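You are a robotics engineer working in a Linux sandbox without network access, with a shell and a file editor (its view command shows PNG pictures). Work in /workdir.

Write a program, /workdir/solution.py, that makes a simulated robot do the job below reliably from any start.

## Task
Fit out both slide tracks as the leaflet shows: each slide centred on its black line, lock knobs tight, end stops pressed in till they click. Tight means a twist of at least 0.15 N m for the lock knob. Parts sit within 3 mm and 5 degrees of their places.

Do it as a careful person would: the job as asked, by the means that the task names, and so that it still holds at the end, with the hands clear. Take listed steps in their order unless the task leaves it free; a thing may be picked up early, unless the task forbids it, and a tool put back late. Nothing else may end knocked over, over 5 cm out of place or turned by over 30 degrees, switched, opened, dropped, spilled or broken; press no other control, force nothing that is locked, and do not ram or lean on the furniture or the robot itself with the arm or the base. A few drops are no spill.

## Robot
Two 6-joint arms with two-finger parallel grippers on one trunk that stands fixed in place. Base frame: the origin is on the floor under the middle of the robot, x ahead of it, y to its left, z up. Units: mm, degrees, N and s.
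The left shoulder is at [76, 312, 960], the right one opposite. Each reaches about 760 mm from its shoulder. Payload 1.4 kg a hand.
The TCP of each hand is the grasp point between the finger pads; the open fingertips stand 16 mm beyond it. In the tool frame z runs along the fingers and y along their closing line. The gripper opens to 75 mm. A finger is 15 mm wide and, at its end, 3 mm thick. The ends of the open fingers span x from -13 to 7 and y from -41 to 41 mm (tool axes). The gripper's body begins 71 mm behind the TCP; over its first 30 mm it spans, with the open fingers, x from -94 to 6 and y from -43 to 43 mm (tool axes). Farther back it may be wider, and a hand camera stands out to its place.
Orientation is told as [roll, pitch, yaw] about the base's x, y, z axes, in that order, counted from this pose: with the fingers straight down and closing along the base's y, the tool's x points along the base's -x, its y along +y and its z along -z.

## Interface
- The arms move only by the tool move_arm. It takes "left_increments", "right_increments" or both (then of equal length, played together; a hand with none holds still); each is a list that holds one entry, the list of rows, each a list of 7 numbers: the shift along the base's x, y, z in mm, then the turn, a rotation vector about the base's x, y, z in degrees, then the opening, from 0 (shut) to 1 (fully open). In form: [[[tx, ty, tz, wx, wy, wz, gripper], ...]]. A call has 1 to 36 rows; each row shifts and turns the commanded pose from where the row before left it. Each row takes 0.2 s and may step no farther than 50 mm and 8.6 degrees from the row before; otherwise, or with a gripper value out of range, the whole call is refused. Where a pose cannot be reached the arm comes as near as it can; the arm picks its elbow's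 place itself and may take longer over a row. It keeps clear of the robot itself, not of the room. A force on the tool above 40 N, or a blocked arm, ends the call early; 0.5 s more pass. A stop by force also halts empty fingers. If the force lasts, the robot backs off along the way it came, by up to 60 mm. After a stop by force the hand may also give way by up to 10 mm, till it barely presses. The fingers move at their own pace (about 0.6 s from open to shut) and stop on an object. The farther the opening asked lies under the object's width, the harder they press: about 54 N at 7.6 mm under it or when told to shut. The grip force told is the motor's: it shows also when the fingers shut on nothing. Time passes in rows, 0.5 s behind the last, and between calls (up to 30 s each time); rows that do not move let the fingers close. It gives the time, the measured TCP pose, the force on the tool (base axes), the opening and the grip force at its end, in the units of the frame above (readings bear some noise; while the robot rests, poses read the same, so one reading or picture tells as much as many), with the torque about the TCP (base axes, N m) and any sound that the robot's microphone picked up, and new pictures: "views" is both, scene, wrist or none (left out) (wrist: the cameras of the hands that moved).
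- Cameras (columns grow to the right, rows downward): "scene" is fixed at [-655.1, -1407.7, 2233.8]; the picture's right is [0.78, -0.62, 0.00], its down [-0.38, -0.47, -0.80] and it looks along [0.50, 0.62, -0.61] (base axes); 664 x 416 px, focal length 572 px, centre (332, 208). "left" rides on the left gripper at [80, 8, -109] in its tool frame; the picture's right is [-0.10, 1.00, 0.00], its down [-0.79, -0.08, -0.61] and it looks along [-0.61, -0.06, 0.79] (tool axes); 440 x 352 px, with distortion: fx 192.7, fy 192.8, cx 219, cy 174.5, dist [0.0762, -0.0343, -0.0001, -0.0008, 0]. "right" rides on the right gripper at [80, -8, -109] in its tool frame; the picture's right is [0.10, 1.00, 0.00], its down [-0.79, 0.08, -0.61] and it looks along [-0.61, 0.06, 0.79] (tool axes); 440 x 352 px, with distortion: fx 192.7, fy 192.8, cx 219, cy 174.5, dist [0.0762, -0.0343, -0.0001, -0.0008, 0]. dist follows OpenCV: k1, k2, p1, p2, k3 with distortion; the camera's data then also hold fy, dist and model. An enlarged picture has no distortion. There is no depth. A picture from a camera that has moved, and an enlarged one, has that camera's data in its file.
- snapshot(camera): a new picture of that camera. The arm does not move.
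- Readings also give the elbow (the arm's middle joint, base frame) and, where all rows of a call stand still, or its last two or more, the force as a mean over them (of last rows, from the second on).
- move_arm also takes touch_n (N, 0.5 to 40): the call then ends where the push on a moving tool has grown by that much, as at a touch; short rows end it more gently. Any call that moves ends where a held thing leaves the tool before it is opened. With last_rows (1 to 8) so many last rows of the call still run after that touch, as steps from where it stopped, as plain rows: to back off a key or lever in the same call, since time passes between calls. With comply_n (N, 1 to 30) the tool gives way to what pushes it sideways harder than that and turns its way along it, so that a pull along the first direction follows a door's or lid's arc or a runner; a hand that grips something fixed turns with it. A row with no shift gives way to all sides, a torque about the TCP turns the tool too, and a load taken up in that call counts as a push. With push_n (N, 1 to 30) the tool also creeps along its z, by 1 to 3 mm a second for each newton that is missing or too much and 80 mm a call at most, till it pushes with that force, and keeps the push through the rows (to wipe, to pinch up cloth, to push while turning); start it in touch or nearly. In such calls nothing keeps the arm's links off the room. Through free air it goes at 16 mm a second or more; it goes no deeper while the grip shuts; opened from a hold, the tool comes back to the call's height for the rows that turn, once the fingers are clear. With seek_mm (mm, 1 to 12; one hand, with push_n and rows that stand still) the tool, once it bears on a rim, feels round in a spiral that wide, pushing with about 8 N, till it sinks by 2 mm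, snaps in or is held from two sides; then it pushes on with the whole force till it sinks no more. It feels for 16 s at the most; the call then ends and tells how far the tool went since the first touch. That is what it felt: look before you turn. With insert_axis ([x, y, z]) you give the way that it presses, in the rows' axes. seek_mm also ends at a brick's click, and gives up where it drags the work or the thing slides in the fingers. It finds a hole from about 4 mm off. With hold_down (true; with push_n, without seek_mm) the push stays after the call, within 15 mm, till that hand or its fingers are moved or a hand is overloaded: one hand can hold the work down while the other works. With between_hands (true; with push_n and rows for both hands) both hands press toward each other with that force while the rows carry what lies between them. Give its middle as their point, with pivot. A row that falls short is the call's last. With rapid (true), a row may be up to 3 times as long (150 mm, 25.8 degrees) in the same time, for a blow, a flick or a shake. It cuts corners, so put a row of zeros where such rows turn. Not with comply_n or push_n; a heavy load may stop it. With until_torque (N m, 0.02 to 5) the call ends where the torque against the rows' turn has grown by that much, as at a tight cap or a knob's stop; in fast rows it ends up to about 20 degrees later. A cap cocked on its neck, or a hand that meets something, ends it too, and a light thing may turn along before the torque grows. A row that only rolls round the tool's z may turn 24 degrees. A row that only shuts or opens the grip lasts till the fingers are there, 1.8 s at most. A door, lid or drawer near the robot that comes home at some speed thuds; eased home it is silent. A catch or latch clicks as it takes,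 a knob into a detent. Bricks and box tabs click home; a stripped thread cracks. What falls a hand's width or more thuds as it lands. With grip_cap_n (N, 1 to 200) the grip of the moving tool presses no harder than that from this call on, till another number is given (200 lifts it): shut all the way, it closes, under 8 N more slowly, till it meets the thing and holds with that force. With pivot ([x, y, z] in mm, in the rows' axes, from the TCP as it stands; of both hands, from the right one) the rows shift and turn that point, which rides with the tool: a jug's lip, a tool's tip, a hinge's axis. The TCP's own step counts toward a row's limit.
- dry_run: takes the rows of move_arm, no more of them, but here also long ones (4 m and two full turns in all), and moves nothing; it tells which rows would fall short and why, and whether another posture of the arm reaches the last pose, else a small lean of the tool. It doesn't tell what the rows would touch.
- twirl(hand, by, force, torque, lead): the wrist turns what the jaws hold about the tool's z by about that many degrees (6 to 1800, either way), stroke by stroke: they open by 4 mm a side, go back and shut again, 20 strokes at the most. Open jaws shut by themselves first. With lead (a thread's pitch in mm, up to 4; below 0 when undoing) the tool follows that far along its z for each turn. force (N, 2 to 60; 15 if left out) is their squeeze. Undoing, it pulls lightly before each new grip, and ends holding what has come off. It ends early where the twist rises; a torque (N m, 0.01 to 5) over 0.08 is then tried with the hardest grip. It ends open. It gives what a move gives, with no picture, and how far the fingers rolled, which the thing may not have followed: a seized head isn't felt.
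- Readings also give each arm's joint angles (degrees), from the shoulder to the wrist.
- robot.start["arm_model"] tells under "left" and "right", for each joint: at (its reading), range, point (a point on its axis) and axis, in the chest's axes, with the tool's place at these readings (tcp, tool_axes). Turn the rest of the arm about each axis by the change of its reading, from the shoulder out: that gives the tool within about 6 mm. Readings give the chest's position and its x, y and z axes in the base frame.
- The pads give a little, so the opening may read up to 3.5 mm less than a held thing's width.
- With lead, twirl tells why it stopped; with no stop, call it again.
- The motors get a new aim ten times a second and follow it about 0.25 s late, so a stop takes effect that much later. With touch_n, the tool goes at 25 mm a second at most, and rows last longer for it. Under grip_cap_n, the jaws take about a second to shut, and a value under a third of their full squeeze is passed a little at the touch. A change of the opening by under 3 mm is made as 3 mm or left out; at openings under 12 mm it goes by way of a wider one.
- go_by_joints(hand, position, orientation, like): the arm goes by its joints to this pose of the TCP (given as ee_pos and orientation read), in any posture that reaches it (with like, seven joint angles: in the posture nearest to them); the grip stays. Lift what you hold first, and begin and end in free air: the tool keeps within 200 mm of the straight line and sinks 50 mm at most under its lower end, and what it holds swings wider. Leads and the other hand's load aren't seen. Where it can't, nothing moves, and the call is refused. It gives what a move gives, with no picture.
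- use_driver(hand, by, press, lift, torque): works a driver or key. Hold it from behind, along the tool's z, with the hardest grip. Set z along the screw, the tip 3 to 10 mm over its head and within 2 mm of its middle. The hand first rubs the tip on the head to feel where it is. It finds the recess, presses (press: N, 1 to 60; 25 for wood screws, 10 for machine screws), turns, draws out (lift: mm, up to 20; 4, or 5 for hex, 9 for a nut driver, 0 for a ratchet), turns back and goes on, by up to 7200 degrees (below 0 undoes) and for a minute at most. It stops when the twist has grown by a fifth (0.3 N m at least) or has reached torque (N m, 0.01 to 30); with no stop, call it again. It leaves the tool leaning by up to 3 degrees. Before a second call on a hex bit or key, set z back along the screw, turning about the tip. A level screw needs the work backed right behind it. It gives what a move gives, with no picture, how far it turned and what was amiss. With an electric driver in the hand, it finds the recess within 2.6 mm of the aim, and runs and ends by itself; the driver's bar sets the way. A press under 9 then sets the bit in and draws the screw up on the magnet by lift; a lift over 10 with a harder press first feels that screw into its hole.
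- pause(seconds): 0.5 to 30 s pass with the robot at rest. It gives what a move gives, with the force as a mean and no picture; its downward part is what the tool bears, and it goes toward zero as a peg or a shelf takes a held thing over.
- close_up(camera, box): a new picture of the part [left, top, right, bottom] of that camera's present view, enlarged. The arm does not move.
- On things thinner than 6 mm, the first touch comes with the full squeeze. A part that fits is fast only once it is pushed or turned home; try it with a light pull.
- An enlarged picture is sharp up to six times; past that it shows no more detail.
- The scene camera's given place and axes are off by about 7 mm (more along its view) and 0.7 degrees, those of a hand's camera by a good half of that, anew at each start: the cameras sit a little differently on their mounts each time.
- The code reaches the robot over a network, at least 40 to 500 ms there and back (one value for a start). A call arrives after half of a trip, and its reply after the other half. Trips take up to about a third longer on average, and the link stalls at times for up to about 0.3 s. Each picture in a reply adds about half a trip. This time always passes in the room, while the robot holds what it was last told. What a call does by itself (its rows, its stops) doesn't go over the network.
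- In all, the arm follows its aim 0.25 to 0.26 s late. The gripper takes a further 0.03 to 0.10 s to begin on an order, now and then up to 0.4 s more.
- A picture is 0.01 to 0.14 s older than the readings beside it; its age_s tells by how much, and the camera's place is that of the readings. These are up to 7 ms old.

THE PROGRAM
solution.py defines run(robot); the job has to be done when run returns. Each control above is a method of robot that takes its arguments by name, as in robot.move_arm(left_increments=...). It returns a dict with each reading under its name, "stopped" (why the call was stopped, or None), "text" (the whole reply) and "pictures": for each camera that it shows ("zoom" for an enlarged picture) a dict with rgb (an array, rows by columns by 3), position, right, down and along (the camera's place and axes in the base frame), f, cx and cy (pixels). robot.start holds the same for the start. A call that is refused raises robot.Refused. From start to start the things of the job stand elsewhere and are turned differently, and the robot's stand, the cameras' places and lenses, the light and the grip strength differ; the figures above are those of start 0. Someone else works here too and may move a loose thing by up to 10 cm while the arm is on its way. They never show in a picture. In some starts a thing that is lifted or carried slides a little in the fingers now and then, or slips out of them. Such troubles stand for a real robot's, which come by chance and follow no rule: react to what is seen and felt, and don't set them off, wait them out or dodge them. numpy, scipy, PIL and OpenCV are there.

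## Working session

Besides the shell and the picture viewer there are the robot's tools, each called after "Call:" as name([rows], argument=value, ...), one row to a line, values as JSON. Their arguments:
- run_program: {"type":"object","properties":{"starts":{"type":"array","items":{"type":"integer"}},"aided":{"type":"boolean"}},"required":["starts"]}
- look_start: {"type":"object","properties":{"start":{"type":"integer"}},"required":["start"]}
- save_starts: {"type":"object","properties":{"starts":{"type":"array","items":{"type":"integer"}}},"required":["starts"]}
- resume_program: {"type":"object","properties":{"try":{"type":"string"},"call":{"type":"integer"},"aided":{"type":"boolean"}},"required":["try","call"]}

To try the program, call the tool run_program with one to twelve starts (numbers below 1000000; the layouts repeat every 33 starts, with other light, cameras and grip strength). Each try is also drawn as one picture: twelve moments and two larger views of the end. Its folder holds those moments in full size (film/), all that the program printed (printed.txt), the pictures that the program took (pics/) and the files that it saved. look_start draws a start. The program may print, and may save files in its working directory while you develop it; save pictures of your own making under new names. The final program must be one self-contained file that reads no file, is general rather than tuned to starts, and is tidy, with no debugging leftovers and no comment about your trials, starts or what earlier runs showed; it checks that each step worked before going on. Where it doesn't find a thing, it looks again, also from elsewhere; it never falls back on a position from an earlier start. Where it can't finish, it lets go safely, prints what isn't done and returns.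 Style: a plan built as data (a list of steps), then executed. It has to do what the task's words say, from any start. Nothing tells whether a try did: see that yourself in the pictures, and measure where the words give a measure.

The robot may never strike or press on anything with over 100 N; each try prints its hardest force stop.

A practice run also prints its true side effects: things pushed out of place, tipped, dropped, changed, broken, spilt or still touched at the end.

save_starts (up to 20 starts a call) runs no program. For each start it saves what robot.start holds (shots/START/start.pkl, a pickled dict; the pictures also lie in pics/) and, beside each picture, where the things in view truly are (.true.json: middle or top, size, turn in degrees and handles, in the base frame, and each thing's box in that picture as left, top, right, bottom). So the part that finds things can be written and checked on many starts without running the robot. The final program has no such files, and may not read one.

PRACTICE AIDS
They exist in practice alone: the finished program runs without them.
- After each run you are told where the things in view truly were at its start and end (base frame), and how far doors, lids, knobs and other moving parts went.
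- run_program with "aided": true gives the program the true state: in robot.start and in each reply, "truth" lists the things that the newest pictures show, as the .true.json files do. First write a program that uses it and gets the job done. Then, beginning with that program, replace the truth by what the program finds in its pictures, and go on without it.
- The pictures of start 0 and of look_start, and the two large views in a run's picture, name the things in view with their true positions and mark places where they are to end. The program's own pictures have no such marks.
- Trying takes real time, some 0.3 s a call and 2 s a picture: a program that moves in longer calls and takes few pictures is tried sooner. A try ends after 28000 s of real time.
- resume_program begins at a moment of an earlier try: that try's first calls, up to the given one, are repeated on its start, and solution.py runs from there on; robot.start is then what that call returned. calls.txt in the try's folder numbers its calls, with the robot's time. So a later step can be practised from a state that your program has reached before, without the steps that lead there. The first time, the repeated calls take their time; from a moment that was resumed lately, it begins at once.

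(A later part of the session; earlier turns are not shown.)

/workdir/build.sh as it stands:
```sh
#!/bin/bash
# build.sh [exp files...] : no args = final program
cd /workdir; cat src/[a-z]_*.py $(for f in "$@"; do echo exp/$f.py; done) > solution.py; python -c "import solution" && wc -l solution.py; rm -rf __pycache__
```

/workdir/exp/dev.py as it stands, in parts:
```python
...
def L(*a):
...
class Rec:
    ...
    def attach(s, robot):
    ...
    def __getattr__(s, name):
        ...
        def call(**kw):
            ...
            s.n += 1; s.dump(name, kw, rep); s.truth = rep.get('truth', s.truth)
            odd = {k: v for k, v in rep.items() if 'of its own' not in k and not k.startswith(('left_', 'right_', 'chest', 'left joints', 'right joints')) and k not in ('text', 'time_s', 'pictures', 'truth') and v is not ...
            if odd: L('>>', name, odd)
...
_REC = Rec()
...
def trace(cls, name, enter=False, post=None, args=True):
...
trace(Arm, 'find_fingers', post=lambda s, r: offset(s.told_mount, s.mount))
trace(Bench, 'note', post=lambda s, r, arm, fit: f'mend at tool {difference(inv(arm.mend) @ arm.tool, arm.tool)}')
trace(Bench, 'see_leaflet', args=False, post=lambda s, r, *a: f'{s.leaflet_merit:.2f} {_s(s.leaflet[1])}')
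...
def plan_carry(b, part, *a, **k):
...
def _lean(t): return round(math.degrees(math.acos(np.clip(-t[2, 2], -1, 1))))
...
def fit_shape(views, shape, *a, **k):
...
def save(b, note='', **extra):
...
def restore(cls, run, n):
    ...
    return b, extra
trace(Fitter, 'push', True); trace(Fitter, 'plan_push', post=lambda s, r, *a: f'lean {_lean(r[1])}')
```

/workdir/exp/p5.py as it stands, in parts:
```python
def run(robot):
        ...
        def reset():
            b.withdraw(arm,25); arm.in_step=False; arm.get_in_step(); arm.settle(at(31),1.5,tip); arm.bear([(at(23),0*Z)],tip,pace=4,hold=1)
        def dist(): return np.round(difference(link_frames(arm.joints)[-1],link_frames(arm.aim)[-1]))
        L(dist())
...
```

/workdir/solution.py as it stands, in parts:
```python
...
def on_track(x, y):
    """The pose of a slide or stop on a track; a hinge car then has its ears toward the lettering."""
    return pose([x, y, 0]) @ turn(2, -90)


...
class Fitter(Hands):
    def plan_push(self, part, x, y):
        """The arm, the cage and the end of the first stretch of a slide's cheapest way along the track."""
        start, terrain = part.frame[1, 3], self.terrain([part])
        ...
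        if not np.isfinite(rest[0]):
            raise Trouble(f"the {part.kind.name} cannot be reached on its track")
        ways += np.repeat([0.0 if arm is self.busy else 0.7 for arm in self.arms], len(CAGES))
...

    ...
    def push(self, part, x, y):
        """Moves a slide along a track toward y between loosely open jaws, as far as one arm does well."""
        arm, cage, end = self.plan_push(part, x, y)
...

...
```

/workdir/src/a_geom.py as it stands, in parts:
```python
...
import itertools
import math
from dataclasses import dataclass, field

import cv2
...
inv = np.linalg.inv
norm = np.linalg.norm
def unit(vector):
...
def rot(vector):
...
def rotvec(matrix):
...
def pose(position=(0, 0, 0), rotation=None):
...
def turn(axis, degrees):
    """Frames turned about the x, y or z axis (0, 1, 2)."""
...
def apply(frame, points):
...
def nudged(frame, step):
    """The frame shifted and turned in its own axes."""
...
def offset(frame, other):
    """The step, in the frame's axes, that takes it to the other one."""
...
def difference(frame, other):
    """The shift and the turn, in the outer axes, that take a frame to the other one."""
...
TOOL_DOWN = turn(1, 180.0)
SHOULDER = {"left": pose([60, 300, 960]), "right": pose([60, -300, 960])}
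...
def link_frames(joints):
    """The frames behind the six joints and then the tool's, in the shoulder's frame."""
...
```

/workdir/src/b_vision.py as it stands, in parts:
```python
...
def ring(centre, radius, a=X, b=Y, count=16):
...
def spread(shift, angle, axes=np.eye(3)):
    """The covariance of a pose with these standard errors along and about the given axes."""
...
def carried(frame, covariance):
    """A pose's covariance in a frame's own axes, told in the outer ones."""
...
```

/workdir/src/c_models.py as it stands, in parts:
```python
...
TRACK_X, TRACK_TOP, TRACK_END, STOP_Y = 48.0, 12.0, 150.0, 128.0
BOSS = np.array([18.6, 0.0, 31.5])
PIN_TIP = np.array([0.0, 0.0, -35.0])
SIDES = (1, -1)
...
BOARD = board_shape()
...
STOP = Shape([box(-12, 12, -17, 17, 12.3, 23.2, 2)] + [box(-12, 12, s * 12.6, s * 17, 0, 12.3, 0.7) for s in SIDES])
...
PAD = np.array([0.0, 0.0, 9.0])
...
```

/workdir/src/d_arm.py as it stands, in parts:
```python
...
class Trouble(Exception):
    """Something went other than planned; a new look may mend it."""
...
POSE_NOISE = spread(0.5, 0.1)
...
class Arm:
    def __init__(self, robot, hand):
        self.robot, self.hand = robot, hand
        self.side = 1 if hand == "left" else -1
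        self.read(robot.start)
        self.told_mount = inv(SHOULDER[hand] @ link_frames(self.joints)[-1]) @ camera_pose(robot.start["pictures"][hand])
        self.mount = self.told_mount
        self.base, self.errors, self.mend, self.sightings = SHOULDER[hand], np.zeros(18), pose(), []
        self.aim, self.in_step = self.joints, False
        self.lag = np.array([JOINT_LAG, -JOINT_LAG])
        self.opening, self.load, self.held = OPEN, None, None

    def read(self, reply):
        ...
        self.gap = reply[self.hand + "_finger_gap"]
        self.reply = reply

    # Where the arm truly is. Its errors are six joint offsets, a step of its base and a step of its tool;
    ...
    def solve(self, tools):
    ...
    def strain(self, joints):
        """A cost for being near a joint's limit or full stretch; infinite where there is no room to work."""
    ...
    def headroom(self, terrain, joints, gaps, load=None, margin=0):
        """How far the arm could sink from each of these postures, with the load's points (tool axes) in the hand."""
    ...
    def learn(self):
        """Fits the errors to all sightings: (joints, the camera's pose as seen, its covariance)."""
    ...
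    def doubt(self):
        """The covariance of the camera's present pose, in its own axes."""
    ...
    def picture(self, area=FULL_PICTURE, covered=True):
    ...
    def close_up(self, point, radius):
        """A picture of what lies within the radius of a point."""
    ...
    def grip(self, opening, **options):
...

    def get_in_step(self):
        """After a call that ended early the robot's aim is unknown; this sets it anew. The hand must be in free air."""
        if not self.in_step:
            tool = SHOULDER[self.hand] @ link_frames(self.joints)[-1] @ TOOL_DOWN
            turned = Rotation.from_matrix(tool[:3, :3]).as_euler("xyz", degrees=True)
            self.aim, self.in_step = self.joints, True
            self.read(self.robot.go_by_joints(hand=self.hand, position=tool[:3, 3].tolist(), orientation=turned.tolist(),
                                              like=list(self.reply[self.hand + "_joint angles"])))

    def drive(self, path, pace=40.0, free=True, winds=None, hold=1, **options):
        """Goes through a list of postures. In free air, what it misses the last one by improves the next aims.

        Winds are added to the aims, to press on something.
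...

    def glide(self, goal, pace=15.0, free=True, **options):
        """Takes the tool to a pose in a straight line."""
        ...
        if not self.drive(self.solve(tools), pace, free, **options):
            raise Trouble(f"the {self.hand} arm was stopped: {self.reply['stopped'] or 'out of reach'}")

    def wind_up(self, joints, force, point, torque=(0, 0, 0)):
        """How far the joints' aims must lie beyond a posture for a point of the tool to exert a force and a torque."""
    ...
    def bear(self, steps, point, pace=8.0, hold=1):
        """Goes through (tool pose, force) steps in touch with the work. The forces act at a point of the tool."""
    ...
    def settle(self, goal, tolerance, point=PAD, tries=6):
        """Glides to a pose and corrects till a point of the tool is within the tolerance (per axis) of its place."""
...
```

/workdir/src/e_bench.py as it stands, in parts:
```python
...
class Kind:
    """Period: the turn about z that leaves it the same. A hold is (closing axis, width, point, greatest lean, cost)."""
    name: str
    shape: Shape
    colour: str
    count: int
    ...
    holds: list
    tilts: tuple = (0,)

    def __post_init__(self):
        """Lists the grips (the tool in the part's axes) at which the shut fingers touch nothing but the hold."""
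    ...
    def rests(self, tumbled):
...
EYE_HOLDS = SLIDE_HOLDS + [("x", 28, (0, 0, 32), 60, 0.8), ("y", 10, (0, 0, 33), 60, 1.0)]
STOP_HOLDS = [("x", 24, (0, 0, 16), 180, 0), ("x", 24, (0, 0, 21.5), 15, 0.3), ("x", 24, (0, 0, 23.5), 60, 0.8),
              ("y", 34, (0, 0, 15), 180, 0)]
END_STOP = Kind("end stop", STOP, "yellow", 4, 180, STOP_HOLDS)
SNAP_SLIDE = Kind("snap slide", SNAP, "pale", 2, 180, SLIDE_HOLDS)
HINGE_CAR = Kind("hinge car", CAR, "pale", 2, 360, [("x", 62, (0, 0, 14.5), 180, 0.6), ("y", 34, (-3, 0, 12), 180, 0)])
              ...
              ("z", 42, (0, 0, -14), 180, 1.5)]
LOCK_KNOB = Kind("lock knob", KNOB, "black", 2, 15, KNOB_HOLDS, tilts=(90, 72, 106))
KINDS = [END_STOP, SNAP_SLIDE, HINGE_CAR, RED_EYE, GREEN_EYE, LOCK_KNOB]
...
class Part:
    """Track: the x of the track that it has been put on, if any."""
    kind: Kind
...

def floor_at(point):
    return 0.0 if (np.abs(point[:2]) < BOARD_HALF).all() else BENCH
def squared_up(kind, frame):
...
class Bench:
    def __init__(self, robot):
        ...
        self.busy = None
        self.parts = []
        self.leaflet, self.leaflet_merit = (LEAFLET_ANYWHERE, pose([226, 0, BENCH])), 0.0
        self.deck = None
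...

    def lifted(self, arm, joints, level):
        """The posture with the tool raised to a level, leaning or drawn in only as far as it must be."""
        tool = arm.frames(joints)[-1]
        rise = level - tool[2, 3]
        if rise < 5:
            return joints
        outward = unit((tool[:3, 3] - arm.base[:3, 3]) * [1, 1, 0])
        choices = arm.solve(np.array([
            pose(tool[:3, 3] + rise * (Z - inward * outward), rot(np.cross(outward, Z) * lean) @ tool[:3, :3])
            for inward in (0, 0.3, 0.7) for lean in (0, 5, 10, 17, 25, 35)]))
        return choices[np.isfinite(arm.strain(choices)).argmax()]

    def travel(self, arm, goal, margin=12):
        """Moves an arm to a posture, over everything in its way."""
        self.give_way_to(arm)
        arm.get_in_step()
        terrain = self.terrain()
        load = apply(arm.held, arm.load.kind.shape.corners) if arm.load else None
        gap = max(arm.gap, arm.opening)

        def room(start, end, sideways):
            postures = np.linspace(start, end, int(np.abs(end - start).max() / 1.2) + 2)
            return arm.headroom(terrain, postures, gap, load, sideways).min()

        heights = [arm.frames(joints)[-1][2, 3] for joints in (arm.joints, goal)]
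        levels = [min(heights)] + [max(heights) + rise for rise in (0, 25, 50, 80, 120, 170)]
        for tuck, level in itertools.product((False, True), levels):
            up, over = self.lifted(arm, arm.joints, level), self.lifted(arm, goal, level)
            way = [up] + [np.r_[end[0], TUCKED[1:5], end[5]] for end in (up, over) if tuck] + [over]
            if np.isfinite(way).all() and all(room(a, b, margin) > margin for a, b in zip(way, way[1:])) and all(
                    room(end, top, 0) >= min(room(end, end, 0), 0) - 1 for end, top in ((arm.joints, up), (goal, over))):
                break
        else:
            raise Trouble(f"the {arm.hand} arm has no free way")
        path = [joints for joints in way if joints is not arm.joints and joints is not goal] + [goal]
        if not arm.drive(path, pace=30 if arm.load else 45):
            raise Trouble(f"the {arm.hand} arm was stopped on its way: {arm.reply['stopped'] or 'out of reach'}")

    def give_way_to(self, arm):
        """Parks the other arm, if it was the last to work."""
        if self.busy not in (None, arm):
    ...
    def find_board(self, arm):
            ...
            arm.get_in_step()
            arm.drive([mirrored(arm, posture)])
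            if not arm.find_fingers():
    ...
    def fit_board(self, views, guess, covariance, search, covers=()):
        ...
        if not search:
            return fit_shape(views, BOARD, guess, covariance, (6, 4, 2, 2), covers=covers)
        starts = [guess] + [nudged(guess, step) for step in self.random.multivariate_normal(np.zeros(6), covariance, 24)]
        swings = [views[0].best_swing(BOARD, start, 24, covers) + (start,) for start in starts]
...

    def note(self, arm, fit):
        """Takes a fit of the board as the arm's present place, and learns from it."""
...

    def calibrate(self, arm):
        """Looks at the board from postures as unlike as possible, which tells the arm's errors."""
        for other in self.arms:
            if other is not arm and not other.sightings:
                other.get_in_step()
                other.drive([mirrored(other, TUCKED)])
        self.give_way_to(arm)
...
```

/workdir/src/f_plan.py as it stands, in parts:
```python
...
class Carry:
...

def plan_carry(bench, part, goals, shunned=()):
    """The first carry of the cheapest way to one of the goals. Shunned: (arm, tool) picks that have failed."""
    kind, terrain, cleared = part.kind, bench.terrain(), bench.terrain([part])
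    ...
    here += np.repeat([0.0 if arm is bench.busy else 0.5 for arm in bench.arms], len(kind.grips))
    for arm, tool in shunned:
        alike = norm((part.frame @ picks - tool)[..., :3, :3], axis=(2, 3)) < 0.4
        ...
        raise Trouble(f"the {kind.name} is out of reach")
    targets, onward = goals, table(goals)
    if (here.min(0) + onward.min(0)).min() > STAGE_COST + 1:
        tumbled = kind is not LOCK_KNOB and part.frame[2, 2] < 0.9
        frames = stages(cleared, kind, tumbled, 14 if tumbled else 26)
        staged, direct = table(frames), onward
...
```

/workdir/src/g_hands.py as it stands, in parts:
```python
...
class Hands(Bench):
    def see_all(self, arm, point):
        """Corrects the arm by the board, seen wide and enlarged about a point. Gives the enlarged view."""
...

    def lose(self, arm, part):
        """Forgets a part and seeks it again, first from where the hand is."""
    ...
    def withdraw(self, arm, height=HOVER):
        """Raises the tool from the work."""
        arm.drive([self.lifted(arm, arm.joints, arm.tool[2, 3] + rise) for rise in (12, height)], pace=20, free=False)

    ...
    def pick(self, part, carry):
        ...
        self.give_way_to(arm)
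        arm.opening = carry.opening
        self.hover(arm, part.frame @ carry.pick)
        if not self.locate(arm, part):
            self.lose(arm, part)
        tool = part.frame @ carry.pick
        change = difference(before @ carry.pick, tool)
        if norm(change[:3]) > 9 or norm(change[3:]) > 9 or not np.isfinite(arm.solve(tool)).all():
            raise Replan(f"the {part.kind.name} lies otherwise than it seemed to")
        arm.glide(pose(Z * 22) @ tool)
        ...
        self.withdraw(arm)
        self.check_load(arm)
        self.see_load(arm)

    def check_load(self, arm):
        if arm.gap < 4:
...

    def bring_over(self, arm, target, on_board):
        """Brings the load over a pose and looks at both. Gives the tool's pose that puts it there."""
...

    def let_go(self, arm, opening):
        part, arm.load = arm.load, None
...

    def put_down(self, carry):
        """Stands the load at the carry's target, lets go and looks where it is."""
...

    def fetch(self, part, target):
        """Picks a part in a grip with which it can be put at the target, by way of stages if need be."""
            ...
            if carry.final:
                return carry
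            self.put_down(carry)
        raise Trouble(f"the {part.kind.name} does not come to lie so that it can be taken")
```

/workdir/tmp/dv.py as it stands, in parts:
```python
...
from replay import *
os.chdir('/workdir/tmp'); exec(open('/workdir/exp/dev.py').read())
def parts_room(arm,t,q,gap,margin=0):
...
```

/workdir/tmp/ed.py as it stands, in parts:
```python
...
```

```bash
cd /workdir; python - <<'E'
exec(open('/workdir/tmp/ed.py').read())
sub('a','import math\n','import math\nfrom contextlib import contextmanager\n')
# arm
sub('d','''        self.side = 1 if hand == "left" else -1
''','''        self.side = 1 if hand == "left" else -1
        self.heard = ""
''')
sub('d','''        self.reply = reply
''','''        self.heard += str(reply.get("heard") or "")
        self.reply = reply
''')
sub('d','''sets it anew. The hand must be in free air."""''','''sets it to where the arm is."""''')
sub('d','''                self.aim, self.in_step = self.joints, False
                return False
''','''                self.halt = reply["stopped"] or "out of reach"
                self.get_in_step()
                return False
''')
between('d','    def get_in_step','    def drive(self','''    def get_in_step(self):
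        """Sets the robot's aim, which is unknown at first and after a call that ended early, to where the arm is."""
        tool = SHOULDER[self.hand] @ link_frames(self.joints)[-1] @ TOOL_DOWN
        turned = Rotation.from_matrix(tool[:3, :3]).as_euler("xyz", degrees=True)
        self.aim = self.joints
        try:
            self.read(self.robot.go_by_joints(hand=self.hand, position=tool[:3, 3].tolist(), orientation=turned.tolist(),
                                              like=list(self.reply[self.hand + "_joint angles"])))
        except self.robot.Refused:
            pass

''')
sub('d','self.aim, self.in_step = self.joints, False\n','self.aim, self.halt = self.joints, None\n')
sub('d','''{self.reply['stopped'] or 'out of reach'}''','{self.halt}')
sub('e','''{arm.reply['stopped'] or 'out of reach'}''','{arm.halt}')
sub('e','''        self.give_way_to(arm)
        arm.get_in_step()
''','''        self.give_way_to(arm)
''')
sub('e','''            arm.get_in_step()
            arm.drive([mirrored(arm, posture)])''','''            arm.drive([mirrored(arm, posture)])''')
sub('e','''        for other in self.arms:
            if other is not arm and not other.sightings:
                other.get_in_step()
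''','''        for other in self.arms:
            other.get_in_step()
            if other is not arm and not other.sightings:
''')
# travel
between('e','    def lifted(self','    def give_way_to','''    def lifted(self, arm, joints, level):
        """Postures with the tool raised to a level; those that lean and stray the least come first."""
        tool = arm.frames(joints)[-1]
        rise = level - tool[2, 3]
        if rise < 5:
            return joints[None]
        outward = unit((tool[:3, 3] - arm.base[:3, 3]) * [1, 1, 0])
        aside = np.cross(outward, Z)
        choices = arm.solve(np.array([
            pose(tool[:3, 3] + rise * (Z - inward * outward + across * aside), rot(aside * lean) @ tool[:3, :3])
            for across in (0, 0.4, -0.4, 1, -1) for inward in (0, 0.3, 0.7, 1.5) for lean in (0, 5, 10, 17, 25, 35)]))
        return choices[np.isfinite(arm.strain(choices))]

    def route(self, arm, goal, margin):
        """The postures on the lowest way to a goal that clears everything by the margin, if there is one."""
        terrain, gap = self.terrain(), max(arm.gap, arm.opening)
        load = apply(arm.held, arm.load.kind.shape.corners) if arm.load else None

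        def room(start, end, sideways):
            postures = np.linspace(start, end, int(np.abs(end - start).max() / 1.2) + 2)
            return arm.headroom(terrain, postures, gap, load, sideways).min()

        def way_out(end, level):
            tops, least = self.lifted(arm, end, level), min(room(end, end, 0), 0) - 1
            tops = tops[arm.headroom(terrain, tops, gap, load, margin) > margin] if len(tops) else tops
            return next((top for top in tops if room(end, top, 0) >= least), None)

        heights = [arm.frames(joints)[-1][2, 3] for joints in (arm.joints, goal)]
        levels = [min(heights)] + [max(heights) + rise for rise in (0, 25, 50, 80, 120, 170)]
        for tuck, level in itertools.product((False, True), levels):
            up, over = way_out(arm.joints, level), way_out(goal, level)
            if up is not None and over is not None:
                way = [up] + [np.r_[end[0], TUCKED[1:5], end[5]] for end in (up, over) if tuck] + [over]
                if all(room(a, b, margin) > margin for a, b in zip(way, way[1:])):
                    return [joints for joints in way if (joints != arm.joints).any() and (joints != goal).any()] + [goal]
        return None

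    def travel(self, arm, goal, margin=12):
        """Moves an arm to a posture, over everything in its way."""
        if not np.isfinite(goal).all():
            raise Trouble("a place is out of reach")
        self.give_way_to(arm)
        path = self.route(arm, goal, margin) or self.route(arm, goal, margin // 2)
        if not path:
            raise Trouble(f"the {arm.hand} arm has no free way")
        if not arm.drive(path, pace=30 if arm.load else 45):
            raise Trouble(f"the {arm.hand} arm was stopped on its way: {arm.halt}")

''')
# board fit
sub('e','''            return fit_shape(views, BOARD, guess, covariance, (6, 4, 2, 2), covers=covers)
''','''            starts = [fit_shape(views[:1], BOARD, guess @ pose(Y * shift), covariance, (6, 3), guess, covers).frame
                      for shift in (0, 4, -4)]
            return max((fit_shape(views, BOARD, start, covariance, (5, 3, 2), guess, covers) for start in starts),
                       key=lambda fit: fit.merit)
''')
between('e','    def note(self','    def calibrate','''    def note(self, arm, fit, bent=False):
        """Takes a fit of the board as the arm's present place, and learns from it unless the arm is bent by a push."""
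        if not bent:
            arm.sightings.append((arm.joints, inv(fit.frame), carried(fit.frame, inv(fit.information + inv(spread(30, 10))))))
            arm.learn()
        expected = inv(arm.camera)
        prior = inv(carried(inv(expected), (30 if bent else 2) * POSE_NOISE))
        step = np.linalg.solve(fit.information + prior, fit.information @ offset(expected, fit.frame))
        arm.mend = inv(nudged(pose(), step)) @ arm.mend

    def see_board(self, arm, views, bent=False):
        """Fits the board in pictures just taken and corrects the arm by it. None where it does not show well."""
        guess, covers = inv(arm.camera), self.covers(arm)
        covariance = carried(arm.camera, 2 * arm.doubt() + 4 * bent * POSE_NOISE)
        fit = self.fit_board(views, guess, 4 * covariance, len(arm.sightings) < 5, covers)
        if fit.score < 0.62:
            fit = max(fit, self.fit_board(views, guess, 9 * covariance, True, covers), key=lambda fit: fit.merit)
        if fit.score < 0.52 or fit.count < 150:
            return None
        self.note(arm, fit, bent)
        return fit

''')
# kinds
sub('e','''    """Period: the turn about z that leaves it the same. A hold is (closing axis, width, point, greatest lean, cost)."""''',
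'''    """Period: the turn about z that leaves it the same. A hold is (closing axis, width, point, greatest lean, cost).

    Where a fitting width is given, only the holds of that width serve to put the part in its place.
    """''')
sub('e','''    tilts: tuple = (0,)
''','''    tilts: tuple = (0,)
    fitting_width: float = None
''')
between('e','STOP_HOLDS =','SNAP_SLIDE =','''STOP_HOLDS = [("x", 24, (0, 0, 17.5), 180, 0), ("x", 24, (0, 0, 21), 60, 1.0), ("y", 34, (0, 0, 15), 180, 0)]
END_STOP = Kind("end stop", STOP, "yellow", 4, 180, STOP_HOLDS, fitting_width=24)
''')
sub('e','tilts=(90, 72, 106))','tilts=(90, 72, 106), fitting_width=25.6)')
between('e','''    """Track: the x of the track''','def floor_at','''    """Fast: pressed home or screwed tight."""
    kind: Kind
    frame: np.ndarray
    fast: bool = False

    @property
    def middle(self):
        return apply(self.frame, self.kind.shape.middle)

    def in_line(self, x, slack=4.5):
        """Whether it stands upright on the line of the track at x, and turned as it is to sit there."""
        along = -self.frame[1, 0] if self.kind.period == 360 else abs(self.frame[1, 0])
        return abs(self.frame[0, 3] - x) < slack and self.frame[2, 2] > 0.985 and (along > 0.985 or self.kind is LOCK_KNOB)

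    def is_on(self, x):
        """Whether it sits on the track at x, or a knob in a boss there."""
        level = BOSS[2] - PIN_TIP[2] - 9.5 if self.kind is LOCK_KNOB else 0
        return self.in_line(x) and abs(self.frame[1, 3]) < TRACK_END and abs(self.frame[2, 3] - level) < 5.5


''')
sub('e','''        self.parts = []
''','''        self.parts, self.shunned = [], []
''')
# plan
sub('f','def plan_carry(bench, part, goals, shunned=()):','def plan_carry(bench, part, goals):')
sub('f','''goals. Shunned: (arm, tool) picks that have failed."""''','''goals. Picks like those that have failed cost more."""''')
sub('f','for arm, tool in shunned:','for arm, tool in bench.shunned:')
sub('f','''    targets, onward = goals, table(goals)
''','''    targets, onward = goals, table(goals)
    if kind.fitting_width:
        onward[:, np.tile(kind.widths != kind.fitting_width, 2)] = np.inf
''')
# hands
between('g','    def see_all','    def lose','''    def see_all(self, arm, point, bent=False):
        """Corrects the arm by the board, seen wide and enlarged about a point. Gives the enlarged view."""
        views = [arm.picture(), arm.close_up(point, 50)]
        self.see_board(arm, views, bent)
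        return views[1]

    @contextmanager
    def look_in_touch(self, arm, point):
        """Like see_all while the fingers bear on the work; the arm's bending counts only within the block."""
        mend = arm.mend
        try:
            yield self.see_all(arm, point, bent=True)
        finally:
            arm.mend = mend

    def locate(self, arm, part, view=None, reach=10, sink=2.0):
        """Finds a lying part again near where it was."""
        kind, view = part.kind, view or arm.close_up(part.middle, reach_of(part.kind) + 18)
        fit = self.match(arm, view, kind, [part.frame], reach, [part], sink)
        if fit.score < 0.66:
            level = pose(part.middle * [1, 1, 0] + Z * floor_at(part.middle))
            guesses = [level @ turn(2, yaw) @ rest for rest in kind.rests(False) for yaw in range(0, 360, 15)]
            fit = max(fit, self.match(arm, view, kind, guesses, 22, [part]), key=lambda fit: fit.merit)
        if fit.score < 0.5:
            return False
        reverse = kind.period == 180 and fit.frame[:3, 0] @ part.frame[:3, 0] < 0
        part.frame = squared_up(kind, fit.frame) @ turn(2, 180 * reverse)
        return True

''')
sub('g','''        arm.drive([self.lifted(arm, arm.joints, arm.tool[2, 3] + rise) for rise in (12, height)], pace=20, free=False)''',
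'''        path = np.vstack([self.lifted(arm, arm.joints, arm.tool[2, 3] + rise)[:1] for rise in (12, height)])
        if len(path):
            arm.drive(path, pace=20, free=False)''')
sub('g','''        arm.opening = carry.opening
        self.hover(arm, part.frame @ carry.pick)
        if not self.locate(arm, part):
            self.lose(arm, part)
''','''        arm.opening = carry.opening
        self.shunned.append((arm, before @ carry.pick))
        self.hover(arm, before @ carry.pick)
        if not self.locate(arm, part):
            self.shunned.pop()
            self.lose(arm, part)
''')
sub('g','''            raise Replan(f"the {part.kind.name} lies''','''            self.shunned.pop()
            raise Replan(f"the {part.kind.name} lies''')
sub('g','''        self.check_load(arm)
        self.see_load(arm)
''','''        self.check_load(arm)
        self.see_load(arm)
        self.shunned.clear()
''')
between('g','    def bring_over','    def let_go','''    def cost_of(self, arm, targets):
        """The effort of putting the load at each of these poses, as it now sits in the fingers."""
        return effort(arm, self.terrain(), targets, inv(arm.held)[None], arm.gap + 6, hover=30)[:, 0]

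    def bring_over(self, arm, target):
        """Brings the load over a pose and looks at both. Gives the enlarged view, if the pose is on the board."""
        self.hover(arm, target @ inv(arm.held), 30)
        self.check_load(arm)
        view = self.see_all(arm, target[:3, 3] + Z * 15) if floor_at(target[:3, 3]) == 0 else None
        self.see_load(arm, view)
        if not np.isfinite(self.cost_of(arm, pose(Z * 3) @ target[None])):
            raise Trouble(f"the {arm.load.kind.name} has slid in the fingers")
        return view

''')
between('g','    def put_down','    def fetch','''    def put_down(self, arm, target, tolerance=3.0):
        """Stands the load at a pose, lets go and looks where it is."""
        on_board = self.bring_over(arm, target)
        tool = target @ inv(arm.held)
        arm.settle(pose(Z * 5) @ tool, (tolerance, tolerance, 2), tries=4)
        arm.glide(pose(-Z) @ tool, pace=4, free=False)
        part = self.let_go(arm, arm.gap + JAW_ROOM)
        if not self.locate(arm, part, self.see_all(arm, part.middle) if on_board else None):
            self.lose(arm, part)

    def set_aside(self, arm):
        """Puts the load down at a near free place, in whatever way it will lie."""
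        for tumbled in (False, True):
            targets = stages(self.terrain(), arm.load.kind, tumbled, 30)
            costs = self.cost_of(arm, targets) + norm(targets[:, :3, 3] - arm.tool[:3, 3], axis=1) / 150
            if np.isfinite(costs.min()):
                return self.put_down(arm, targets[costs.argmin()])
        raise Trouble(f"there is no place for the {arm.load.kind.name}")

''')
sub('g','''                return carry
            self.put_down(carry)''','''                return carry.arm, carry.target
            self.put_down(carry.arm, carry.target)''')
E
cat > src/h_fit.py <<'E'


# ---------------------------------------------------------------- putting the parts on the tracks

CAGE_ROOM, CAGE_LEVEL, SET_BACK, STUCK = 8.0, 15.0, 16.0, 15.0
ON_PEG, IN_HOLE, ROOF = 8.4, 1.4, 23.2
PRESSES = (21, 27, 32, 36)
PIN_FREE, THREAD_TURNS, PITCH = 6.5, 6.0, 1.0
TWIST_GRIP, TWIST, STEP = 35, 0.4, 15


def leaning(lean):
    """The tool with its pads at the origin, closing along y and leaning about y."""
    return turn(1, lean) @ TOOL_DOWN @ pose(-PAD)


def along_track(levels):
    """Poses of the tool on a slide or stop that close along the track, the lowest finger corner at these levels."""
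    return np.array([pose(Z * (level + 7 * math.cos(math.radians(lean)) + 6 * abs(math.sin(math.radians(lean)))))
                     @ turn(2, flip) @ leaning(lean) for level in levels for lean in np.arange(-60, 61, 7.5) for flip in (-90, 90)])


CAGES, PRESSERS = along_track([CAGE_LEVEL]), along_track([ROOF + IN_HOLE])
TWISTS = np.array([pose(Z * 1.5) @ leaning(lean) for lean in range(-50, 51, 5)])


def on_track(x, y, z=0.0):
    """The pose of a slide or stop on a track; a hinge car then has its ears toward the lettering."""
    return pose([x, y, z]) @ turn(2, -90)


def length_of(kind):
    return float(np.ptp(kind.shape.corners[:, 0]))


class Fitter(Hands):
    def prepare(self):
        """Learns both arms' errors and finds the parts."""
        for arm in self.arms:
            if len(arm.sightings) < 5:
                arm.sightings.clear()
                self.calibrate(arm)
                self.survey(arm)
        for arm in self.arms[::-1]:
            self.survey(arm)

    def seated(self, kind, x, y):
        """The part of this kind that sits on the track at x, if any; of the end stops, the one at the end y."""
        return next((part for part in self.parts if part.kind is kind and part.is_on(x)
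                     and (kind is not END_STOP or abs(part.frame[1, 3] - y) < 4)), None)

    def loose(self, kind, near):
        """The nearest part of this kind that is still to be fitted."""
        for searcher in [None] + self.arms:
            if searcher:
                self.survey(searcher, True, 6)
            parts = [part for part in self.parts if part.kind is kind and not part.fast
                     and (kind is END_STOP or not any(part.is_on(side * TRACK_X) for side in SIDES))]
            if parts:
                return min(parts, key=lambda part: norm(part.middle - near[:3, 3]))
        raise Trouble(f"no {kind.name} is to be seen")

    def cheapest(self, frame, tools, gap, without):
        """The arm, and the one of these poses of the tool on a frame, that works there best."""
        terrain = self.terrain(without)
        costs = np.array([effort(arm, terrain, frame[None], tools, gap, 30)[0] + 0.7 * (arm is not self.busy) for arm in self.arms])
        if not np.isfinite(costs.min()):
            raise Trouble(f"the {without[0].kind.name} cannot be reached on its track")
        arm, index = np.unravel_index(costs.argmin(), costs.shape)
        return self.arms[arm], tools[index]

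    def look_at(self, arm, part, sink=2.0):
        """Finds a part on the board again, if need be from farther up."""
        if not self.locate(arm, part, self.see_all(arm, part.middle), sink=sink):
            self.withdraw(arm)
            if not self.locate(arm, part, self.see_all(arm, part.middle), 20, sink):
                self.lose(arm, part)

    # Slides.

    def plan_push(self, part, x, y, riders):
        """The arm, the cage and the end of the first stretch of a slide's cheapest way along the track."""
        start, terrain = part.frame[1, 3], self.terrain([part] + riders)
        stations = np.linspace(start, y, int(abs(y - start) / 20) + 2)
        frames = np.array([on_track(x, station) for station in stations])
        costs = np.hstack([effort(arm, terrain, frames, CAGES, length_of(part.kind) + CAGE_ROOM) for arm in self.arms])
        rest = np.zeros(len(stations))
        for first in range(len(stations) - 2, -1, -1):
            ways = np.maximum.accumulate(costs[first:])[1:] + 2 + rest[first + 1:, None]
            rest[first] = ways.min()
        if not np.isfinite(rest[0]):
            raise Trouble(f"the {part.kind.name} cannot be reached on its track")
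        ways += np.repeat([0.0 if arm is self.busy else 0.7 for arm in self.arms], len(CAGES))
        last, choice = np.unravel_index(ways.argmin(), ways.shape)
        return self.arms[choice // len(CAGES)], CAGES[choice % len(CAGES)], stations[last + 1]

    def shove(self, arm, cage, x, y, pace):
        """Takes the cage to y. Where the slide catches, it is rocked sideways; False if it stays caught."""
        goal = on_track(x, y) @ cage
        for sway in (0, 4, -4, 0):
            arm.glide(pose(X * sway) @ goal, pace=pace, free=False)
            if abs(difference(arm.tool, goal)[1]) < STUCK:
                return True
        return False

    def push(self, part, x, y, riders=()):
        """Moves a slide along a track toward y between loosely open jaws, as far as one arm does well."""
        arm, cage, end = self.plan_push(part, x, y, list(riders))
        length = length_of(part.kind)
        self.give_way_to(arm)
        arm.opening = length + CAGE_ROOM
        self.hover(arm, on_track(x, part.frame[1, 3]) @ cage, 36)
        self.look_at(arm, part)
        if not part.in_line(x):
            raise Replan(f"the {part.kind.name} is not in line with its track")
        at = part.frame[1, 3]
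        arm.glide(pose(Z * 14) @ on_track(x, at) @ cage)
        arm.settle(on_track(x, at) @ cage, (2, 2, 1.2), tries=4)
        lead, going = math.copysign(CAGE_ROOM / 2 - 0.8, end - at), True
        while going and abs(end - at) > 0.01:
            stride = 24 if at - length / 2 < 5 - TRACK_END else 70
            at += float(np.clip(end - at, -stride, stride))
            going = self.shove(arm, cage, x, at + lead, stride / 4)
        for _ in range(6):
            part.frame = on_track(x, apply(arm.tool, PAD)[1] - math.copysign(CAGE_ROOM / 2, lead))
            with self.look_in_touch(arm, part.middle) as view:
                seen = self.locate(arm, part, view)
            miss = end - part.frame[1, 3]
            if not (seen and going and end == y and 0.7 < abs(miss) < STUCK):
                break
            lead = lead + 0.9 * miss if miss * lead > 0 else math.copysign(CAGE_ROOM / 2, miss)
            going = self.shove(arm, cage, x, end + lead, 3)
        arm.glide(on_track(x, part.frame[1, 3]) @ cage, free=False)
        self.withdraw(arm)
        self.look_at(arm, part)
        for rider in riders:
            rider.frame[:2, 3] = apply(part.frame, BOSS)[:2]
        return going

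    def centre(self, part, x, y, riders=()):
        for _ in range(5):
            if abs(part.frame[1, 3] - y) < 1.3:
                return
            if not self.push(part, x, y, riders):
                raise Trouble(f"the {part.kind.name} is caught on its way")
        raise Trouble(f"the {part.kind.name} does not come to rest on its line")

    def fit_slide(self, kind, x, y):
        start = on_track(x, -TRACK_END - SET_BACK - length_of(kind) / 2)
        part = self.seated(kind, x, y) or self.loose(kind, start)
        if not part.is_on(x):
            self.put_down(*self.fetch(part, start), tolerance=1.0)
            if not part.in_line(x, 3.0):
                raise Replan(f"the {kind.name} does not stand in line with its track")
        self.centre(part, x, y)

    # End stops.

    def straddle(self, arm, target):
        """Sets the held stop astride the rail: tilted, its lower leg feels for the rail's side, then the other drops."""
        back, peg = inv(arm.held), apply(arm.held, Z * 4)

        def placed(side, aside, level, tilt, yaw=0):
            shift = target[:3, 3] * [1, 1, 0] + [side * aside, 0, level]
            return pose(shift) @ turn(2, yaw) @ turn(1, side * tilt) @ pose(rotation=target[:3, :3])

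        side = SIDES[self.cost_of(arm, np.array([placed(side, 5, 12, 10) for side in SIDES])).argmin()]
        down, inward = -2 * Z, -1.5 * side * X
        arm.glide(placed(side, 5, 20, 10) @ back)
        arm.settle(placed(side, 5, 18, 10) @ back, 1.5, peg, tries=2)
        steps = [(placed(side, 5, 8, 10), down)] + [(placed(side, -3, 7, 10, yaw), down + inward) for yaw in (0, 3, -3, 3, -3, 0)]
        if not arm.bear([(frame @ back, force) for frame, force in steps + [(placed(side, 0, 6, 0), down)]], peg, pace=6):
            raise Trouble(f"the {arm.hand} arm was stopped: {arm.halt}")

    def find_hole(self, arm, target):
        """Loosens the jaws and slides the stop to and fro on the rail till its peg drops into the hole."""
        part, tool, width = arm.load, pose(Z * (ON_PEG - target[2, 3])) @ target @ inv(arm.held), length_of(END_STOP)
        arm.glide(tool, free=False)
        arm.load, part.frame, shift = None, pose(-3 * Z) @ target, 0.0
        arm.grip(width + 1.2)
        for reach in (0, 3.5, 5, 7):
            if reach:
                way = np.array([pose(Y * (shift + share * reach)) @ tool for share in (-0.5, -1, 0, 0.5, 1, 0)])
                arm.drive(arm.solve(way), pace=1.5, free=False)
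            with self.look_in_touch(arm, part.middle) as view:
                if not self.locate(arm, part, view, sink=5):
                    break
            if part.frame[2, 3] < (ON_PEG + IN_HOLE) / 2 or part.frame[2, 3] > ON_PEG + 3 or not part.in_line(target[0, 3]):
                break
            shift += float(np.clip(target[1, 3] - part.frame[1, 3], -4, 4))
        arm.grip(width + 10)
        self.withdraw(arm, 30)
        self.look_at(arm, part, sink=5)

    def press(self, part, x, y):
        """Presses a stop home with the shut fingertips, harder each time till it clicks."""
        arm, presser = self.cheapest(on_track(x, y), PRESSERS, 0, [part])
        self.give_way_to(arm)
        arm.grip(0)
        tool = on_track(x, y) @ presser
        tip = np.array([-6 * np.clip(10 * tool[2, 0], -1, 1), 0, 16])
        tool = pose([x, y, ROOF + IN_HOLE] - apply(tool, tip)) @ tool
        self.hover(arm, tool, 20)
        self.look_at(arm, part, sink=5)
        if not part.is_on(x):
            raise Replan("the end stop is not in its hole")
        arm.heard = ""
        for force in PRESSES:
            arm.settle(pose(Z * 6) @ tool, 1.5, tip, tries=4)
            arm.bear([(tool, -2 * Z)], tip, pace=4)
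            pushes = [(pose(-Z * share * force / 2) @ tool, -Z * share * force) for share in (0.9, 0.95, 0.98, 1, 0.98, 0)]
            arm.bear(pushes, tip, pace=40)
            part.fast = "snap" in arm.heard or "click" in arm.heard
            if part.fast:
                break
        self.withdraw(arm)
        if not part.fast:
            raise Trouble("the end stop does not click")
        part.frame = on_track(x, y)

    def fit_stop(self, x, y):
        if not self.seated(END_STOP, x, y):
            above = on_track(x, y, ON_PEG - 1)
            arm, target = self.fetch(self.loose(END_STOP, above), above)
            self.bring_over(arm, target)
            self.straddle(arm, target)
            self.find_hole(arm, target)
        part = self.seated(END_STOP, x, y)
        if not part:
            raise Replan("the end stop's peg has not found its hole")
        self.press(part, x, y)

    # Lock knobs.

    def insert(self, knob, car):
        """Stands a knob in a car's boss. Where the pin misses the hole, it tries again in ever wider circles."""
        arm, target = self.fetch(knob, car.frame @ pose(BOSS - PIN_TIP))
        self.bring_over(arm, target)

        def placed(shift):
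            return pose(apply(car.frame, BOSS) - PIN_TIP + shift, target[:3, :3]) @ inv(arm.held)

        for radius in (0, 2, 3, 4, 3, 5):
            arm.settle(placed(Z * 6), 2, apply(arm.held, PIN_TIP), tries=2)
            view = self.see_all(arm, apply(car.frame, BOSS + Z * 10))
            self.check_load(arm)
            self.see_load(arm, view)
            self.locate(arm, car, view, reach=5)
            tip = apply(arm.held, PIN_TIP)
            arm.settle(placed(Z * 3), (1, 1, 2), tip, tries=4)
            circle = [(placed(shift - 4 * Z), -Z) for shift in ring((0, 0, 0), radius, count=8)[[*range(8), 0]] if radius]
            arm.bear([(placed(-3 * Z), 0 * Z)] + circle + [(placed(-8 * Z), -1.5 * Z)], tip, pace=3)
            with self.look_in_touch(arm, apply(car.frame, BOSS + Z * 10)) as view:
                self.see_load(arm, view)
                miss = apply(arm.tool @ arm.held, PIN_TIP) - apply(car.frame, BOSS)
            if norm(miss[:2]) < 5.5 and miss[2] < -PIN_FREE / 2:
                arm.glide(pose(Z) @ arm.tool, free=False)
                self.let_go(arm, arm.gap + JAW_ROOM)
                knob.frame = pose(apply(car.frame, BOSS) - PIN_TIP - PIN_FREE * Z)
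                return self.look_at(arm, knob, sink=4)
            self.withdraw(arm, 16)
        raise Trouble("the lock knob's pin does not find the boss")

    def plan_twist(self, knob):
        """The arm and its tool's poses, in the knob's place, along the best clockwise stroke."""
        frames, terrain = knob.frame @ turn(2, -np.arange(0, 360, STEP)), self.terrain([knob])
        costs = np.hstack([effort(arm, terrain, frames, TWISTS, 40, hover=8) + 0.5 * (arm is not self.busy) for arm in self.arms])
        spans = np.arange(1, 11)
        totals = np.maximum.accumulate([np.maximum(costs, np.roll(costs, -span, axis=0)) for span in spans]) + 20 / spans[:, None, None]
        if not np.isfinite(totals.min()):
            raise Trouble("the lock knob cannot be reached in its boss")
        span, first, choice = np.unravel_index(totals.argmin(), totals.shape)
        stroke = turn(2, -STEP * np.arange(first, first + span + 2)) @ TWISTS[choice % len(TWISTS)]
        return self.arms[choice // len(TWISTS)], stroke

    def twist(self, knob, car, turns):
        """Turns a knob stroke by stroke, by so many turns (below 0: undoing) or till it is tight."""
        knob.frame = pose(knob.frame[:3, 3])
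        arm, stroke = self.plan_twist(knob)
        way, middle, opening = int(np.sign(turns)), len(stroke) // 2, 38
        stroke, share = stroke[::way], (len(stroke) - 1) * STEP / 360
        self.give_way_to(arm)
        arm.opening = opening
        tool = knob.frame @ stroke[middle]
        self.travel(arm, self.lifted(arm, arm.solve(tool), tool[2, 3] + 30)[0])
        view = self.see_all(arm, knob.middle)
        if not (self.locate(arm, car, view) and self.locate(arm, knob, view, sink=4) and knob.frame[2, 2] > 0.98):
            self.lose(arm, knob)
        place = np.append(apply(on_track(TRACK_X * np.sign(car.frame[0, 3]), car.frame[1, 3]), BOSS)[:2], knob.frame[2, 3])
        arm.glide(pose(place) @ stroke[middle])
        knob.fast, back = False, stroke[middle::-1]
        for _ in range(max(1, round(abs(turns) / share))):
            arm.drive(arm.solve(pose(place) @ back), pace=25)
            arm.settle(pose(place) @ stroke[0], 2.0, tries=2) if norm(apply(arm.tool, PAD) - place - 1.5 * Z) > 3 else None
            arm.grip(0, grip_cap_n=TWIST_GRIP)
            if arm.gap < 20:
                raise Trouble("the fingers did not shut on the lock knob")
            whole = arm.drive(arm.solve(pose(place) @ stroke[1:]), 15.5, False, **({"until_torque": 0.2} if way > 0 else {}))
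            knob.fast = way > 0 and (not whole or self.torque(arm) > 0.25) and self.tighten(arm)
            arm.grip(opening, grip_cap_n=200)
            if knob.fast:
                break
            reached = np.array([norm(rotvec(inv(step) @ arm.tool)) for step in stroke]).argmin()
            place, back = place - Z * way * PITCH * reached * STEP / 360, stroke[reached::-1]
        knob.frame = pose(place)
        self.withdraw(arm, 30)
        view = self.see_all(arm, knob.middle)
        self.locate(arm, car, view)
        self.locate(arm, knob, view, sink=4)

    def torque(self, arm):
        return arm.reply[arm.hand + "_torque"][2]

    def tighten(self, arm):
        """Twists the gripped knob firmly; True if it holds against that, twice, without turning on."""
        for _ in range(2):
            before, joints = arm.tool, arm.joints
            goal = arm.solve(pose(apply(before, PAD)) @ turn(2, -3) @ pose(-apply(before, PAD)) @ before)
            arm.drive([goal], 15, False, [arm.wind_up(joints, 0 * Z, PAD, -TWIST * Z)], hold=3)
            if arm.gap < 20 or self.torque(arm) < 0.25:
                return False
        return True

    def fit_knob(self, x):
        car = self.seated(HINGE_CAR, x, 0)
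        if not car:
            raise Trouble("the hinge car is not on its track")
        if not self.seated(LOCK_KNOB, x, 0):
            self.insert(self.loose(LOCK_KNOB, car.frame), car)
        knob = self.seated(LOCK_KNOB, x, 0)
        if not knob:
            raise Replan("the lock knob does not stand in its boss")
        home = BOSS[2] - PIN_TIP[2] - PIN_FREE - THREAD_TURNS * PITCH
        if knob.fast or knob.frame[2, 3] > home + 2.5:
            self.twist(knob, car, -0.3 if knob.fast else (knob.frame[2, 3] - home) / PITCH - 1.3)
        if not knob.fast:
            self.centre(car, x, 0, [knob])
            self.twist(knob, car, THREAD_TURNS)
        if not knob.fast or knob.frame[2, 3] > home + 3:
            raise Trouble("the lock knob is not screwed home")
        if abs(car.frame[1, 3]) > 2.0:
            raise Trouble("the hinge car has left its line")

    # Mending and ending.

    def recover(self):
        """Frees the working hand after trouble: a load is put down, fingers round a part are opened and raised."""
        arm = self.busy
        if arm is None or not arm.sightings:
            return
        if arm.load and arm.gap > 4:
            self.withdraw(arm)
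            self.set_aside(arm)
        elif arm.load:
            self.check_load(arm)
        else:
            arm.grip(max(arm.gap + 8, arm.opening), grip_cap_n=200)
            if arm.tool[2, 3] < 90:
                self.withdraw(arm)

    def check_slides(self):
        """Looks at the slides that no knob holds once more, and puts them back on their lines if they have moved."""
        for kind, x, y in [step.arguments for step in PLAN if step.action is Fitter.fit_slide]:
            part = self.seated(kind, x, y)
            if not part:
                raise Trouble(f"a {kind.name} is not on its track")
            if kind is not HINGE_CAR:
                arm, cage = self.cheapest(on_track(x, y), CAGES, length_of(kind) + CAGE_ROOM, [part])
                self.give_way_to(arm)
                arm.opening = length_of(kind) + CAGE_ROOM
                self.hover(arm, on_track(x, y) @ cage)
                self.look_at(arm, part)
                if abs(part.frame[1, 3] - y) > 1.8:
                    self.centre(part, x, y)

    def park(self):
        self.give_way_to(None)
E
cat > src/z_run.py <<'E'


# ---------------------------------------------------------------- the plan

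@dataclass
class Step:
    text: str
    action: object
    arguments: tuple = ()


PORT, STARBOARD = TRACK_X, -TRACK_X
TRACKS = {"port": PORT, "starboard": STARBOARD}
PLAN = [
    Step("find the board and the parts", Fitter.prepare),
    *(Step(f"press an end stop into the lettered end of the {name} track", Fitter.fit_stop, (x, STOP_Y))
      for name, x in TRACKS.items()),
    *(Step(f"slide a snap slide onto the {name} track", Fitter.fit_slide, (SNAP_SLIDE, x, 75)) for name, x in TRACKS.items()),
    *(Step(f"slide a hinge car onto the {name} track", Fitter.fit_slide, (HINGE_CAR, x, 0)) for name, x in TRACKS.items()),
    Step("slide the red eye slide onto the port track", Fitter.fit_slide, (RED_EYE, PORT, -75)),
    Step("slide the green eye slide onto the starboard track", Fitter.fit_slide, (GREEN_EYE, STARBOARD, -75)),
    *(Step(f"screw a lock knob tight in the {name} hinge car", Fitter.fit_knob, (x,)) for name, x in TRACKS.items()),
    *(Step(f"press an end stop into the open end of the {name} track", Fitter.fit_stop, (x, -STOP_Y))
      for name, x in TRACKS.items()),
    Step("check that the slides are still on their lines", Fitter.check_slides),
    Step("take the hands clear", Fitter.park),
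]
TRIES = 10


def attempt(robot, action, *arguments):
    """Runs an action; gives the trouble that it met, if any."""
    try:
        action(*arguments)
    except (Trouble, robot.Refused, np.linalg.LinAlgError) as trouble:
        return trouble
    return None


def carry_out(robot, fitter, step):
    """Tries a step till it has worked. Each try goes on from what is known of the bench by then."""
    for _ in range(TRIES):
        trouble = attempt(robot, step.action, fitter, *step.arguments)
        if trouble is None:
            return True
        print(f"Trouble with '{step.text}': {trouble}")
        if not isinstance(trouble, Replan):
            attempt(robot, fitter.recover)
    return False


def run(robot):
    fitter = Fitter(robot)
    for index, step in enumerate(PLAN):
        if not carry_out(robot, fitter, step):
            attempt(robot, fitter.recover)
            attempt(robot, fitter.park)
            print("Not done: " + "; ".join(left.text for left in PLAN[index:]))
            return
    print("Both slide tracks are fitted out.")
E
python - <<'E'
exec(open('/workdir/tmp/ed.py').read())
f='/workdir/exp/dev.py'
sub(f,"lambda s, r, arm, fit: f'mend","lambda s, r, arm, *a: f'mend")
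sub(f,"trace(Fitter, 'push', True)","""for _n in ('straddle','find_hole','press','insert','twist','tighten','recover','set_aside'): trace(Fitter, _n, True)
trace(Fitter,'plan_twist',post=lambda s,r,*a: f'lean {_lean(r[1][0])}')
trace(Fitter,'torque'); trace(Fitter,'shove')
_co=carry_out
def carry_out(robot,fitter,step):
    L('STEP',step.text,f'[real {time.time() - _T0:.0f}]'); save(fitter,'before step',step=PLAN.index(step)); return _co(robot,fitter,step)
_at=attempt
def attempt(robot,action,*a):
    t=_at(robot,action,*a)
    if t is not None: L('TROUBLE',repr(t))
    return t
print=lambda *a: L('PRINT',*a)
_run=run
def run(robot):
    try: _run(_REC.attach(robot))
    except Exception: L('CRASH',traceback.format_exc())
    L('END',f'[real {time.time() - _T0:.0f}]')
def go_on(robot,runname,n,steps=None):
    _REC.attach(robot); b,ex=restore(Fitter,runname,n)
    try:
        for step in ([PLAN[i] for i in steps] if steps else PLAN[ex['step']:]):
            if not carry_out(_REC,b,step): L('FAILED'); break
        save(b,'end',step=len(PLAN))
    except Exception: L('CRASH',traceback.format_exc())
    L('END',f'[real {time.time() - _T0:.0f}]')
trace(Fitter, 'push', True)""")
sub(f,"'truth') and v is not None}","'truth', 'stops so far') and v is not None}")
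E
./build.sh dev
```

```text
2028 solution.py
```

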